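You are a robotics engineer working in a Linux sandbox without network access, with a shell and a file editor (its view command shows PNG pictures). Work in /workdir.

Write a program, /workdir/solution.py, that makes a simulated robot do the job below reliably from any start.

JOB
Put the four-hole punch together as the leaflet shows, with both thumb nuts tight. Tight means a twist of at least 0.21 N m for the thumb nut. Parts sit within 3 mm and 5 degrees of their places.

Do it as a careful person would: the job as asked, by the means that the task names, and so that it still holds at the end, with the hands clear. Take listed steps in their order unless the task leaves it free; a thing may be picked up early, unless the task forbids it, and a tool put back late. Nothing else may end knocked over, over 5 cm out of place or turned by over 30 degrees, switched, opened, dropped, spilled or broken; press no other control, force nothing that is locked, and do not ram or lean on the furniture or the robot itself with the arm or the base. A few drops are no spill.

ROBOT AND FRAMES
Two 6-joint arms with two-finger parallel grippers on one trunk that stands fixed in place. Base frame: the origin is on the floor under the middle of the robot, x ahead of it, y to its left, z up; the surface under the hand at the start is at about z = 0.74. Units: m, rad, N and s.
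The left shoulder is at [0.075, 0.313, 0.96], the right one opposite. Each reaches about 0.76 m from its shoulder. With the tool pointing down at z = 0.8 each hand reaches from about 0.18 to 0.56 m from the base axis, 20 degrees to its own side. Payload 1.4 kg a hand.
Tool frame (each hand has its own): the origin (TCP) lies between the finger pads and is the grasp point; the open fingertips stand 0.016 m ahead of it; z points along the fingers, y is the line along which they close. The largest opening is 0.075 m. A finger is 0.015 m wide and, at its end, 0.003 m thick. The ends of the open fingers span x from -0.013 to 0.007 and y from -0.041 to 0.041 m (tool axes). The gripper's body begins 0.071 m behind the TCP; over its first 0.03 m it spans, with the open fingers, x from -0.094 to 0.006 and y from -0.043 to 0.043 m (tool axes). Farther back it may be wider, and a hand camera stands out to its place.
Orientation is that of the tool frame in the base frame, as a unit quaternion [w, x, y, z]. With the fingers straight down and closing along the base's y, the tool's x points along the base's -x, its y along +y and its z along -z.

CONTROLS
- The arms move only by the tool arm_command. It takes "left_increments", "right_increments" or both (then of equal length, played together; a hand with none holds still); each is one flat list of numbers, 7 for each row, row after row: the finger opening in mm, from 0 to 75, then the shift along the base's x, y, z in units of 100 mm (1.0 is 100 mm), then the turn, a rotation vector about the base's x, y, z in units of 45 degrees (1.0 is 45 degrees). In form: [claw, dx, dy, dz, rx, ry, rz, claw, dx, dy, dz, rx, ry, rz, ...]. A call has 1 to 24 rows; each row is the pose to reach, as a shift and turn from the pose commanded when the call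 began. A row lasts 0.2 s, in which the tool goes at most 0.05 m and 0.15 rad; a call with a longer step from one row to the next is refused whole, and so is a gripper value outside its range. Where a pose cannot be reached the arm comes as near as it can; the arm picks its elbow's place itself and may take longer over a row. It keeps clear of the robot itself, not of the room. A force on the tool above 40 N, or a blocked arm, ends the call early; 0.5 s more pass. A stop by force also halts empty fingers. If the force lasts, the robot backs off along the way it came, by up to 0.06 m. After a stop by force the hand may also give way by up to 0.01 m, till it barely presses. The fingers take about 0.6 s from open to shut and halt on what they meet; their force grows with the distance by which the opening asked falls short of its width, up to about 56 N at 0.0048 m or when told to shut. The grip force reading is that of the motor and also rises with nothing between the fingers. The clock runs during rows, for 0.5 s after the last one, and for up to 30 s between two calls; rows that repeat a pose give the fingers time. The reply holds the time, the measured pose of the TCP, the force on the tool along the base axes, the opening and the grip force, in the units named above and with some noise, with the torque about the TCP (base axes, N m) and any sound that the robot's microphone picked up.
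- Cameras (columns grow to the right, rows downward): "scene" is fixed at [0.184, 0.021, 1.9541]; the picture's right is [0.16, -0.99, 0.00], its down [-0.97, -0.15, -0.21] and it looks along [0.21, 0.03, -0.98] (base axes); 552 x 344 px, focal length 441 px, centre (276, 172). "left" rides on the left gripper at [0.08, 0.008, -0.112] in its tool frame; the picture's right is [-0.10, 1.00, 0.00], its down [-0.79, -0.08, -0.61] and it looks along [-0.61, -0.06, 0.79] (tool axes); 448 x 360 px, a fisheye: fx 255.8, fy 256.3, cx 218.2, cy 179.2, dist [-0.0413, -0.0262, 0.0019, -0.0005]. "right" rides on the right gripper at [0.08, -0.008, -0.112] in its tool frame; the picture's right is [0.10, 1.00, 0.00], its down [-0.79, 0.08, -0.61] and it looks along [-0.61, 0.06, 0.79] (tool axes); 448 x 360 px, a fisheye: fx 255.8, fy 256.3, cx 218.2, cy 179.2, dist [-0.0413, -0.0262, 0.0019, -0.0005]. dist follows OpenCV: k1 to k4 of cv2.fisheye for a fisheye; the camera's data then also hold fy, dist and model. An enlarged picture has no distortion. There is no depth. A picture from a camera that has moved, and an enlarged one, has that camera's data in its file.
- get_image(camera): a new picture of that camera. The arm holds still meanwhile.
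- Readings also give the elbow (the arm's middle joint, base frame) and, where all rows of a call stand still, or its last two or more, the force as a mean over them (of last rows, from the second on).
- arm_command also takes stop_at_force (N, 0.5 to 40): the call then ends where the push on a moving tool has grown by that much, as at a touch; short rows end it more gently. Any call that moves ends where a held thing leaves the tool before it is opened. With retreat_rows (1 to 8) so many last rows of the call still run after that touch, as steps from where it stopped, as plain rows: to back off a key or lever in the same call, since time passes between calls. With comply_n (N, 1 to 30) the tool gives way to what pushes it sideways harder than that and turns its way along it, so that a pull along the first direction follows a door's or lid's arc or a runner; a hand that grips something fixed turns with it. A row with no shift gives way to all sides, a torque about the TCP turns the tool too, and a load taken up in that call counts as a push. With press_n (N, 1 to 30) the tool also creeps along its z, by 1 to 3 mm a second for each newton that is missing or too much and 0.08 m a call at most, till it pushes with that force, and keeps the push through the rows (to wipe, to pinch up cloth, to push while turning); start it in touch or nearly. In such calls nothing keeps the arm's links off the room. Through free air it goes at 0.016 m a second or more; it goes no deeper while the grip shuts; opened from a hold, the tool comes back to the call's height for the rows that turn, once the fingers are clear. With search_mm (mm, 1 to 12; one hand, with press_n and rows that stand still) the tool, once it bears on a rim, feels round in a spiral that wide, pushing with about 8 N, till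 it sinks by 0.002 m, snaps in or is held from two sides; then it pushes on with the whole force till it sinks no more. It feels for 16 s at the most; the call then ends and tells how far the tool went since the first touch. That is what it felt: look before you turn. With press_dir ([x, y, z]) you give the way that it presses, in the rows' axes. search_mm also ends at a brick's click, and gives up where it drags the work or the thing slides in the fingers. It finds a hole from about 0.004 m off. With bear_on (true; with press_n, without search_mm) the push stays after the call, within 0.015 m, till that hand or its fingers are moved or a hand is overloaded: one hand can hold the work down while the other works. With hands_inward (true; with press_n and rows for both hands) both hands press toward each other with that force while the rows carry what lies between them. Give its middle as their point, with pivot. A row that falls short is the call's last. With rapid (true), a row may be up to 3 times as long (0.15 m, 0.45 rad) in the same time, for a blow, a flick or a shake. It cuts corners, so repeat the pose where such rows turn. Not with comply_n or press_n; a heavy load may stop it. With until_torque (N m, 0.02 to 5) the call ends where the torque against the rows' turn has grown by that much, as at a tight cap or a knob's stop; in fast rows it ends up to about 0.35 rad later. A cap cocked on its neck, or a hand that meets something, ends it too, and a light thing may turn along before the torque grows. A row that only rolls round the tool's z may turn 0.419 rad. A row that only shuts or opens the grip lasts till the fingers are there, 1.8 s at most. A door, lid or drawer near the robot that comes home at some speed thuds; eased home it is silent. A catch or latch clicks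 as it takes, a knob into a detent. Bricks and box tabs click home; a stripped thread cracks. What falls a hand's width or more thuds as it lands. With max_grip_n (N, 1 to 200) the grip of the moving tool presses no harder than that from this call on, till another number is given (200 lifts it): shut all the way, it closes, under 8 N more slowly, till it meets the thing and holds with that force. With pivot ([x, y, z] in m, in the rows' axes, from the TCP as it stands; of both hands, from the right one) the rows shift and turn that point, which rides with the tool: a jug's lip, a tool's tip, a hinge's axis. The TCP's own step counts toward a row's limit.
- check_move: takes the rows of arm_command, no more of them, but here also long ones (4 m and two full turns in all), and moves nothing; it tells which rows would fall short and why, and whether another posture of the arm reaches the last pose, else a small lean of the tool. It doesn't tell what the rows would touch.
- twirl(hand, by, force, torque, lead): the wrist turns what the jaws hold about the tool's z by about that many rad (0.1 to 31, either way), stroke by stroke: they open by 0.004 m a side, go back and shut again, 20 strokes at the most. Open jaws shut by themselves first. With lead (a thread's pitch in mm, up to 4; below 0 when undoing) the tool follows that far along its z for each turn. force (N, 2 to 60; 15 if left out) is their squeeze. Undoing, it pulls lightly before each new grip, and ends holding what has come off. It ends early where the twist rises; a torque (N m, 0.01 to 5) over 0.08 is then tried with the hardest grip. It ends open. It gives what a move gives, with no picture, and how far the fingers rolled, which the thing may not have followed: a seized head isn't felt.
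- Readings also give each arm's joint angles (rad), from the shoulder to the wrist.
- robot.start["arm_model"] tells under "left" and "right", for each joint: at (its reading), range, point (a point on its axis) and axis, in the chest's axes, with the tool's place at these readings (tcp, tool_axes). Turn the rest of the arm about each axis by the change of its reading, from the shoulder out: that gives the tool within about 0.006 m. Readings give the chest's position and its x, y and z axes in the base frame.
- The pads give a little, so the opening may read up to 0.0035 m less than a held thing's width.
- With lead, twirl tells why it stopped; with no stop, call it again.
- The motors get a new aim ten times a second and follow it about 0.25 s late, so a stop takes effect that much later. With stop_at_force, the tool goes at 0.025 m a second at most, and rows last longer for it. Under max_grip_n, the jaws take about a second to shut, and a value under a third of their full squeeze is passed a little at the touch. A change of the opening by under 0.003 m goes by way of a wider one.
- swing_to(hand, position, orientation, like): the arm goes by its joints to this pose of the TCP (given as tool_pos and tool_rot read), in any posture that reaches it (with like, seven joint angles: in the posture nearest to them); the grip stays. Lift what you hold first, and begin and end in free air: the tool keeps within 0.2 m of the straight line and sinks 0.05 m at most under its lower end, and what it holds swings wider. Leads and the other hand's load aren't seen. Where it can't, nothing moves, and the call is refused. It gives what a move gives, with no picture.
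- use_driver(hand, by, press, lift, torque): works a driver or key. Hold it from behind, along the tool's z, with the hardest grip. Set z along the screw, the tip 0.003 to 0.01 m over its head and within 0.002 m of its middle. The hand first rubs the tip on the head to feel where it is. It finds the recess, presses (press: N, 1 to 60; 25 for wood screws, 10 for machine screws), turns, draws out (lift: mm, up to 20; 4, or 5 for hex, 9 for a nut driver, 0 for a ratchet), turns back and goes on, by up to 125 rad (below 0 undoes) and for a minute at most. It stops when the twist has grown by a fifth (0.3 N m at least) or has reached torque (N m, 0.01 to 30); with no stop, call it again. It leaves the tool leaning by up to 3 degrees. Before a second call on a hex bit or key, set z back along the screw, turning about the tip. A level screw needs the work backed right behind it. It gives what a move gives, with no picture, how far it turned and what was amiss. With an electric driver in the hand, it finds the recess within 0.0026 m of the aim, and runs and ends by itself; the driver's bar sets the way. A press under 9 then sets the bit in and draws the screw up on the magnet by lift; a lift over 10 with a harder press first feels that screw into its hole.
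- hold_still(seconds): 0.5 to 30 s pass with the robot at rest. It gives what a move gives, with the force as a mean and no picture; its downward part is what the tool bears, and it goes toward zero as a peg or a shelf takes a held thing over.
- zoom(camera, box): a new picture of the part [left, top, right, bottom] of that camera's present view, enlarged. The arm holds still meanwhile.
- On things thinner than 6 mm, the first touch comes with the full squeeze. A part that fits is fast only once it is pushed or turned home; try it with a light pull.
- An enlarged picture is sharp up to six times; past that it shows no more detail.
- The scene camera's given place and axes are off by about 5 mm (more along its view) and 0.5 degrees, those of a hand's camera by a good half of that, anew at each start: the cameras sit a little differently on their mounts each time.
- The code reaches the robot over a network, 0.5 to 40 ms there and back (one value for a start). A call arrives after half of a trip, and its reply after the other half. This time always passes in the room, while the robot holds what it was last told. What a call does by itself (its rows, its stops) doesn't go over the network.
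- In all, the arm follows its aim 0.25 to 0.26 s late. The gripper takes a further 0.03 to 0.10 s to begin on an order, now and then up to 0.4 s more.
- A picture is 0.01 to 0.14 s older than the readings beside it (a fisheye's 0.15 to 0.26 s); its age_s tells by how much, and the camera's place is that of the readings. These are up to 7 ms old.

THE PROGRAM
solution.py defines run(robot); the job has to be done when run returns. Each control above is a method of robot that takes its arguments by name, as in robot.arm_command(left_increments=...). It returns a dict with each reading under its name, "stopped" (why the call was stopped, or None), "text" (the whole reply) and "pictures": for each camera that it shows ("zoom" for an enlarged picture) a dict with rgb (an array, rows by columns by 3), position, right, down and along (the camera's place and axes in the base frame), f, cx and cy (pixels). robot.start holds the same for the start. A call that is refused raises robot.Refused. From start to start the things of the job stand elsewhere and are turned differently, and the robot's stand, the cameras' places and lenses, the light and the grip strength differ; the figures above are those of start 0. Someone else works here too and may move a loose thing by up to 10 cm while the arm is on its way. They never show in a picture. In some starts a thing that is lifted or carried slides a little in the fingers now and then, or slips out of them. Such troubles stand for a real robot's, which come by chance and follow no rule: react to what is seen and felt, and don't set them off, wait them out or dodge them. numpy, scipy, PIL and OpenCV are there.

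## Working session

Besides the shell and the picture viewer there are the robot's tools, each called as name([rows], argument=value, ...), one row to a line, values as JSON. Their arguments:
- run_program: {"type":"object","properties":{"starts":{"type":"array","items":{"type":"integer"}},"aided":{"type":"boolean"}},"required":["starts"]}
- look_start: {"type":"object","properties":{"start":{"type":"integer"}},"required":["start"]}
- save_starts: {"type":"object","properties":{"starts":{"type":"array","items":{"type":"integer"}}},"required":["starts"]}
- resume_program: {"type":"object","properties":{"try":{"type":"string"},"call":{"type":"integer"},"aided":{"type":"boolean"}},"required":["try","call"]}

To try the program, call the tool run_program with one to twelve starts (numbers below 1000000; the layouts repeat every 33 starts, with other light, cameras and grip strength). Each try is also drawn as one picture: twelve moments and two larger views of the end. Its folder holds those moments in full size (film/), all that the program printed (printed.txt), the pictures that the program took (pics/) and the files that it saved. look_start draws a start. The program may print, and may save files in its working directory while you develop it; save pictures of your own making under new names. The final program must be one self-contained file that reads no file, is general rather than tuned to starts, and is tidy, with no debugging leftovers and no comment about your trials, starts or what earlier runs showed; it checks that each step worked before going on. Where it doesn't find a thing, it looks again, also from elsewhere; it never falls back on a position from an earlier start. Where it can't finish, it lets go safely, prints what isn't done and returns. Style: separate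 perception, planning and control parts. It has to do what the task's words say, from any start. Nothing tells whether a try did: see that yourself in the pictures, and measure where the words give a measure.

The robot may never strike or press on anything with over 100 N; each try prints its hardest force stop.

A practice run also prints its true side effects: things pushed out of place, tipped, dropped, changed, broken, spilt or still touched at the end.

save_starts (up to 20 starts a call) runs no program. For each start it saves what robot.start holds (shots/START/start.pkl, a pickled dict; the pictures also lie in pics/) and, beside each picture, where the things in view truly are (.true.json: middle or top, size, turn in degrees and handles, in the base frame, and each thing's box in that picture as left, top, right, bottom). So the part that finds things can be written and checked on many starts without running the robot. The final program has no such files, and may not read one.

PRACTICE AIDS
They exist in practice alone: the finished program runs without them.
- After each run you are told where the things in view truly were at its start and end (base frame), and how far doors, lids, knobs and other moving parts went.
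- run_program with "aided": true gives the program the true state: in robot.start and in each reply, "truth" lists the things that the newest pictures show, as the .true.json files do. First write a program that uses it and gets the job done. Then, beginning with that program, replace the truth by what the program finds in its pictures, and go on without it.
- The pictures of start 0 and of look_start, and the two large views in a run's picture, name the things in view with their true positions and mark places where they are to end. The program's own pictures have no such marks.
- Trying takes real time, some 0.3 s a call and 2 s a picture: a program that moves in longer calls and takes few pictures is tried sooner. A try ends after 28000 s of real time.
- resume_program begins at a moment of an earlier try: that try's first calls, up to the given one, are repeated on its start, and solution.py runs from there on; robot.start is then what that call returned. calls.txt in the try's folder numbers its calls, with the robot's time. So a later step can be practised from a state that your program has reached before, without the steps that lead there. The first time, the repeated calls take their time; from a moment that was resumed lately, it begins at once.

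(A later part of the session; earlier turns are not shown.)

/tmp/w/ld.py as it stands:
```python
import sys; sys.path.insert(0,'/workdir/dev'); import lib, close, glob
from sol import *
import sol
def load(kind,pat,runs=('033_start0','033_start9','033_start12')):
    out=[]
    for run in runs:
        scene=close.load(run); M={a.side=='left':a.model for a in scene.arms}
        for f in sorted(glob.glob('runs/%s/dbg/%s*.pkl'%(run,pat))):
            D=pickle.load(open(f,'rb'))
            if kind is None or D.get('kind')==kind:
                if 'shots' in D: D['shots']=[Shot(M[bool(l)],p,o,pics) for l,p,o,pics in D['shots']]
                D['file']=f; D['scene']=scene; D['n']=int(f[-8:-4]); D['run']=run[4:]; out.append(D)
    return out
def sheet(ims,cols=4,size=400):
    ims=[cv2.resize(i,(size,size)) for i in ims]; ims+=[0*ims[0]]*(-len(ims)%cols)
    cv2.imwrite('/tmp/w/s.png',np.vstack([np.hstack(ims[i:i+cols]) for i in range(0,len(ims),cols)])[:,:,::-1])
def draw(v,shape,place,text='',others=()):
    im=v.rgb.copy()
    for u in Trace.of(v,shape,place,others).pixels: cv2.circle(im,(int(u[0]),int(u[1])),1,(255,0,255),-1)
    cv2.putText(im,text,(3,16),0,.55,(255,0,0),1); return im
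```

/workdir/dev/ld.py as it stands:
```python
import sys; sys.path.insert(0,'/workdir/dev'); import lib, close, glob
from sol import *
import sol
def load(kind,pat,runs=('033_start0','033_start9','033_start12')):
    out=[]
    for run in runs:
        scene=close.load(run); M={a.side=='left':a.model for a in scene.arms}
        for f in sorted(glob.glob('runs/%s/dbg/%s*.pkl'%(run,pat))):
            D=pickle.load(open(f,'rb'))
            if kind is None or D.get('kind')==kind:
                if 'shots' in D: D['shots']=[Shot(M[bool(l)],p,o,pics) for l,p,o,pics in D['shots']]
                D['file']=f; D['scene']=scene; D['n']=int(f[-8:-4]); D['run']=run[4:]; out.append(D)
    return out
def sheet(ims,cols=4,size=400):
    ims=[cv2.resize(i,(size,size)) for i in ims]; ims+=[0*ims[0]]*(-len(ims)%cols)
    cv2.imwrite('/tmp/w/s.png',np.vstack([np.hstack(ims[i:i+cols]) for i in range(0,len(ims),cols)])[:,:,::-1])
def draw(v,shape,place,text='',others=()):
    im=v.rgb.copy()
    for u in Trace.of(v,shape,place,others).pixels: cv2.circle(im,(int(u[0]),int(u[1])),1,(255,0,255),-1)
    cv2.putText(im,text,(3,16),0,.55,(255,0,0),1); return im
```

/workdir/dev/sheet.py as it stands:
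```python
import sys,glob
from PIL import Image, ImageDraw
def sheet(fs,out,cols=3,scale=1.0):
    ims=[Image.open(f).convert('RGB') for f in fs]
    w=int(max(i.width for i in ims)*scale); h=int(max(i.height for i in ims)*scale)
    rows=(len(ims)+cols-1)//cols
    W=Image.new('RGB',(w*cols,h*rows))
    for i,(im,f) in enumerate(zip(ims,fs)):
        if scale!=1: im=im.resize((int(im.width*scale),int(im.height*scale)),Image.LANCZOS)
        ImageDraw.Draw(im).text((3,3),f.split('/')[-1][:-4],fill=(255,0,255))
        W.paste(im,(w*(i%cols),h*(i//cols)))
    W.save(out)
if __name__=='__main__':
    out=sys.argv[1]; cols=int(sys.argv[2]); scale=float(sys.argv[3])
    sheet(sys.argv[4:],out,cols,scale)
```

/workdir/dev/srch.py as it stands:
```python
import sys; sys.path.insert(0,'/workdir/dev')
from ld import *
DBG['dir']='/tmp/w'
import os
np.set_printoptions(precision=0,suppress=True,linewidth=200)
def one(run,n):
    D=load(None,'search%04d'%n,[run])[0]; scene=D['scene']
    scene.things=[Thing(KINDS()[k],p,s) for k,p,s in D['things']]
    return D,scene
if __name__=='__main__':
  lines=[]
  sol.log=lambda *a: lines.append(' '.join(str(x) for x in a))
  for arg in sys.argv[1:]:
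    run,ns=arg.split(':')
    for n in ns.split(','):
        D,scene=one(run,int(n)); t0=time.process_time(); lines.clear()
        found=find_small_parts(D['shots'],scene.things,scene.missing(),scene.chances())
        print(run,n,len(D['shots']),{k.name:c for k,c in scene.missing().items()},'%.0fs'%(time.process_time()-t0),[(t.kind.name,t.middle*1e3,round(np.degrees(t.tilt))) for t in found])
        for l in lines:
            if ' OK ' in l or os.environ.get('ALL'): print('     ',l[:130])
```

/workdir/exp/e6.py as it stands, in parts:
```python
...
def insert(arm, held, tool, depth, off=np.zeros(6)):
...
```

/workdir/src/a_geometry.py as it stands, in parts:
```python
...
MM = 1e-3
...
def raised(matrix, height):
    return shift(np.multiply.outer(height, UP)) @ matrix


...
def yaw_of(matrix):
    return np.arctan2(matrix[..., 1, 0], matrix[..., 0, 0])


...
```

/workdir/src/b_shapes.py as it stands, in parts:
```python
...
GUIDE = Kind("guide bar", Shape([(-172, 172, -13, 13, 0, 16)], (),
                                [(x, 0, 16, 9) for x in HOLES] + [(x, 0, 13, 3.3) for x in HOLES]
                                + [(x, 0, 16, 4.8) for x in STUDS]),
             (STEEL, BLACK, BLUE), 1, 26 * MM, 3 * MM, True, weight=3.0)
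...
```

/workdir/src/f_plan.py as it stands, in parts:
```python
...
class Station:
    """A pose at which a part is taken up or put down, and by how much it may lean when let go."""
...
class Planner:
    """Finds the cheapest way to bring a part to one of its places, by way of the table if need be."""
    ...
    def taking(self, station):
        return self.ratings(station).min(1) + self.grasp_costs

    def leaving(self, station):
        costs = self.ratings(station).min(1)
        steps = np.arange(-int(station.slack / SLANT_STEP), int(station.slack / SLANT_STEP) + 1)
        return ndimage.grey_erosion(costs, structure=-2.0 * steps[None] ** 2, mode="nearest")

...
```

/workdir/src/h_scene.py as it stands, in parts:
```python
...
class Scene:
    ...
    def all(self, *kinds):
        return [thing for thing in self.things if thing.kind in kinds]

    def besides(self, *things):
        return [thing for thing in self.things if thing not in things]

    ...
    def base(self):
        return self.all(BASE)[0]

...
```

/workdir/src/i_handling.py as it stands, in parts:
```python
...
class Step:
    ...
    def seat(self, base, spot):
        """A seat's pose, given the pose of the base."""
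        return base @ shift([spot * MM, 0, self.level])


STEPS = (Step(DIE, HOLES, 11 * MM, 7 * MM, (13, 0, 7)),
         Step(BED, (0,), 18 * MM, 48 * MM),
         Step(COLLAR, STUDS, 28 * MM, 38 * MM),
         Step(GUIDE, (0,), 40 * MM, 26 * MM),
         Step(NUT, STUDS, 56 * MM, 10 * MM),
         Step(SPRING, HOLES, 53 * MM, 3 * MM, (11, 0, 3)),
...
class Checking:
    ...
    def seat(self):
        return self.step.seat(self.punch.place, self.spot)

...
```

View /tmp/w/s.png

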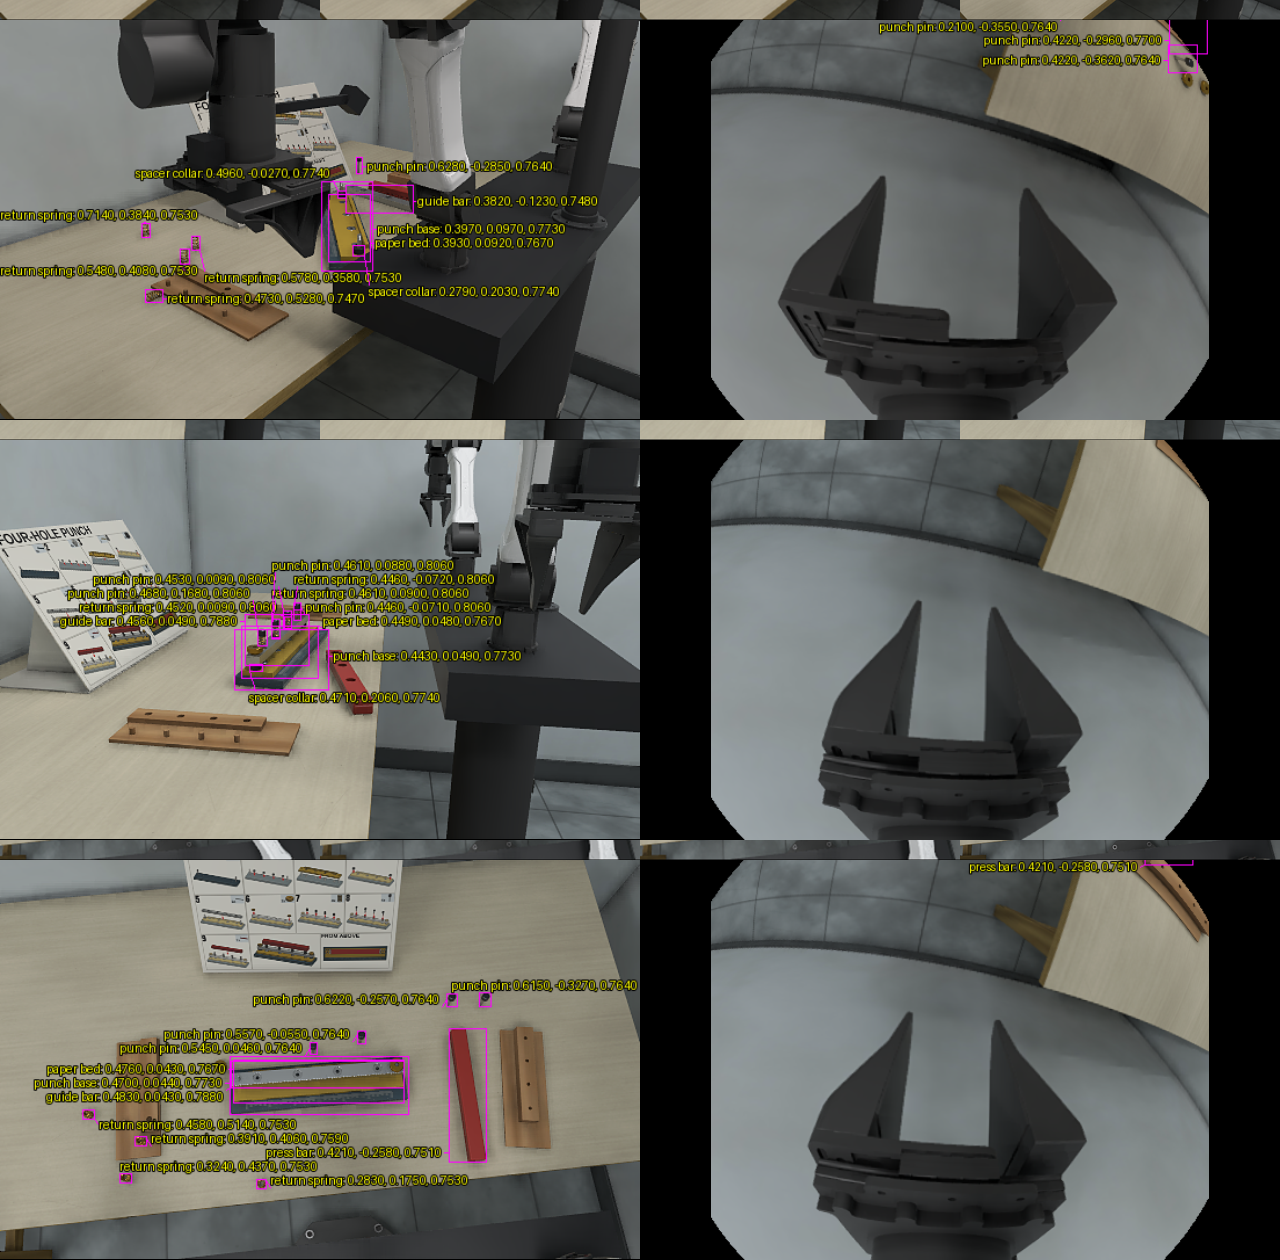

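```bash
cd /workdir && ls -d runs/*_start23/dbg/ck_survey.pkl; cat > /tmp/w/g1.py <<'E'
import sys; sys.path.insert(0,'/workdir/dev')
from srch import *
sol.log=lambda *a:None
run=sorted(glob.glob('runs/*_start23/dbg/ck_survey.pkl'))[-1].split('/')[1]
scene=close.load(run)
for t in scene.things:
    if not t.kind.small: print(t.kind.name,t.middle*1e3,round(np.degrees(yaw_of(t.place))))
for step in STEPS[:3]:
    for t,spot in zip(scene.all(step.kind),step.spots): t.place,t.seated=step.seat(scene.base.place,spot),True
g=scene.all(GUIDE)[0]; goal=Station(STEPS[3].seat(scene.base.place,0),final=True); p0=g.place
for dz in (0,-2,-3,-5,-8):
    g.place=raised(p0,dz*MM)
    P=Planner([a.model for a in scene.arms],g,scene.besides(g),scene.bare)
    print(dz,'take',P.taking(P.start).min(1),'leave',P.leaving(goal).min(1),'both',(P.taking(P.start)+P.leaving(goal)).min(1),flush=True)
E
OMP_NUM_THREADS=1 timeout 60 python3 /tmp/w/g1.py; ls runs/045_start56/pics | wc -l; python3 - <<'E'
import glob,json,numpy as np,sys
sys.path.insert(0,'/workdir/dev')
from sheet import sheet
fs=sorted(glob.glob('/workdir/runs/045_start56/pics/*_zoom.json'),key=lambda f:int(f.split('/')[-1].split('_')[0]))[-48:]
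sc=[]
for f in fs:
    d=json.load(open(f)); p=np.array([.382,-.123,.748])-d['position']; z=p@d['along']
    sc.append(np.hypot(d['cx']+d['f']*(p@d['right'])/z-224,d['cy']+d['f']*(p@d['down'])/z-224) if z>0 else 1e9)
sheet([fs[i][:-4]+'png' for i in np.argsort(sc)[:4]],'/tmp/w/s.png',4,0.8)
E
```

```text
runs/042_start23/dbg/ck_survey.pkl
robot [-16.   0. 908.] 0
base [397.  99. 773.] 133
paper bed [364. 341. 749.] 1
handle bar [ 379. -189.  750.] 0
leaflet [654.  20. 869.] -2
guide bar [ 382. -122.  748.] -4
die rack [386. 468. 751.] -1
pin rack [ 384. -274.  754.] 2
0 take [1. 0.] leave [1. 3.] both [3. 3.]
-2 take [inf inf] leave [1. 3.] both [inf inf]
-3 take [inf inf] leave [1. 3.] both [inf inf]
-5 take [inf inf] leave [1. 3.] both [inf inf]
-8 take [inf inf] leave [1. 3.] both [inf inf]
1666
```

View /tmp/w/s.png

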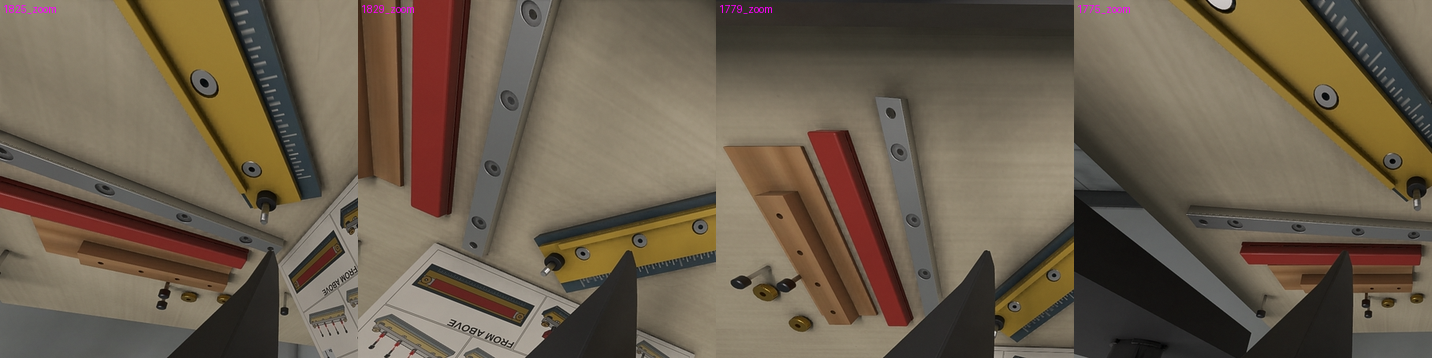

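```bash
cd /workdir && timeout 30 python3 - <<'E'
import glob,sys
from PIL import Image, ImageDraw
W=Image.new('RGB',(448*3,448*3))
for i,s in enumerate((53,54,58,59,60,62,63,64,74)):
    f=sorted(glob.glob(f'/workdir/runs/045_start{s}/pics/*_zoom.png'),key=lambda f:int(f.split('/')[-1].split('_')[0]))[-1]
    im=Image.open(f).convert('RGB').resize((448,448)); ImageDraw.Draw(im).text((4,4),str(s),fill=(255,0,255)); W.paste(im,(448*(i%3),448*(i//3)))
W.save('/tmp/w/s2.png')
E
```

```text
(no output)
```

View /tmp/w/s2.png

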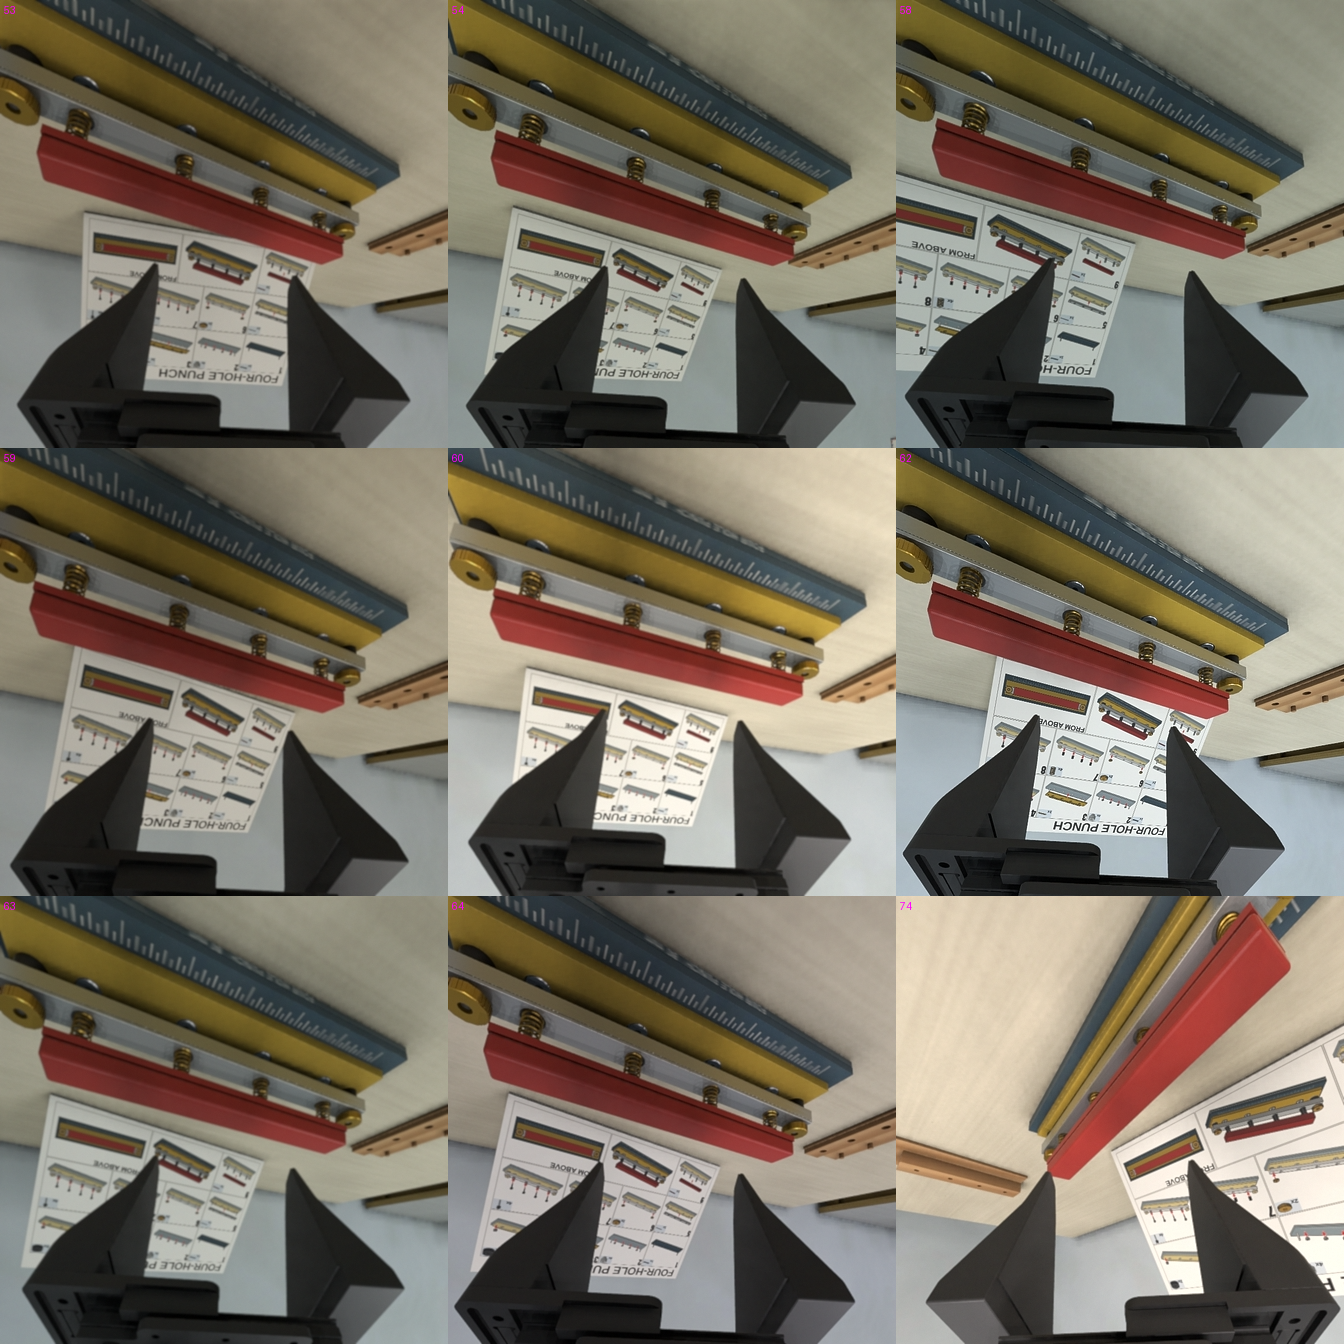

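```bash
cd /workdir && cmp solution.py dev/backup/solution_045.py && echo same; python3 -m py_compile solution.py && echo compiles; wc -l solution.py; python3 dev/lint.py
```

```text
same
compiles
3367 solution.py
unused globals []
unused defs []
unused attrs []
long []
blank []
words []
```

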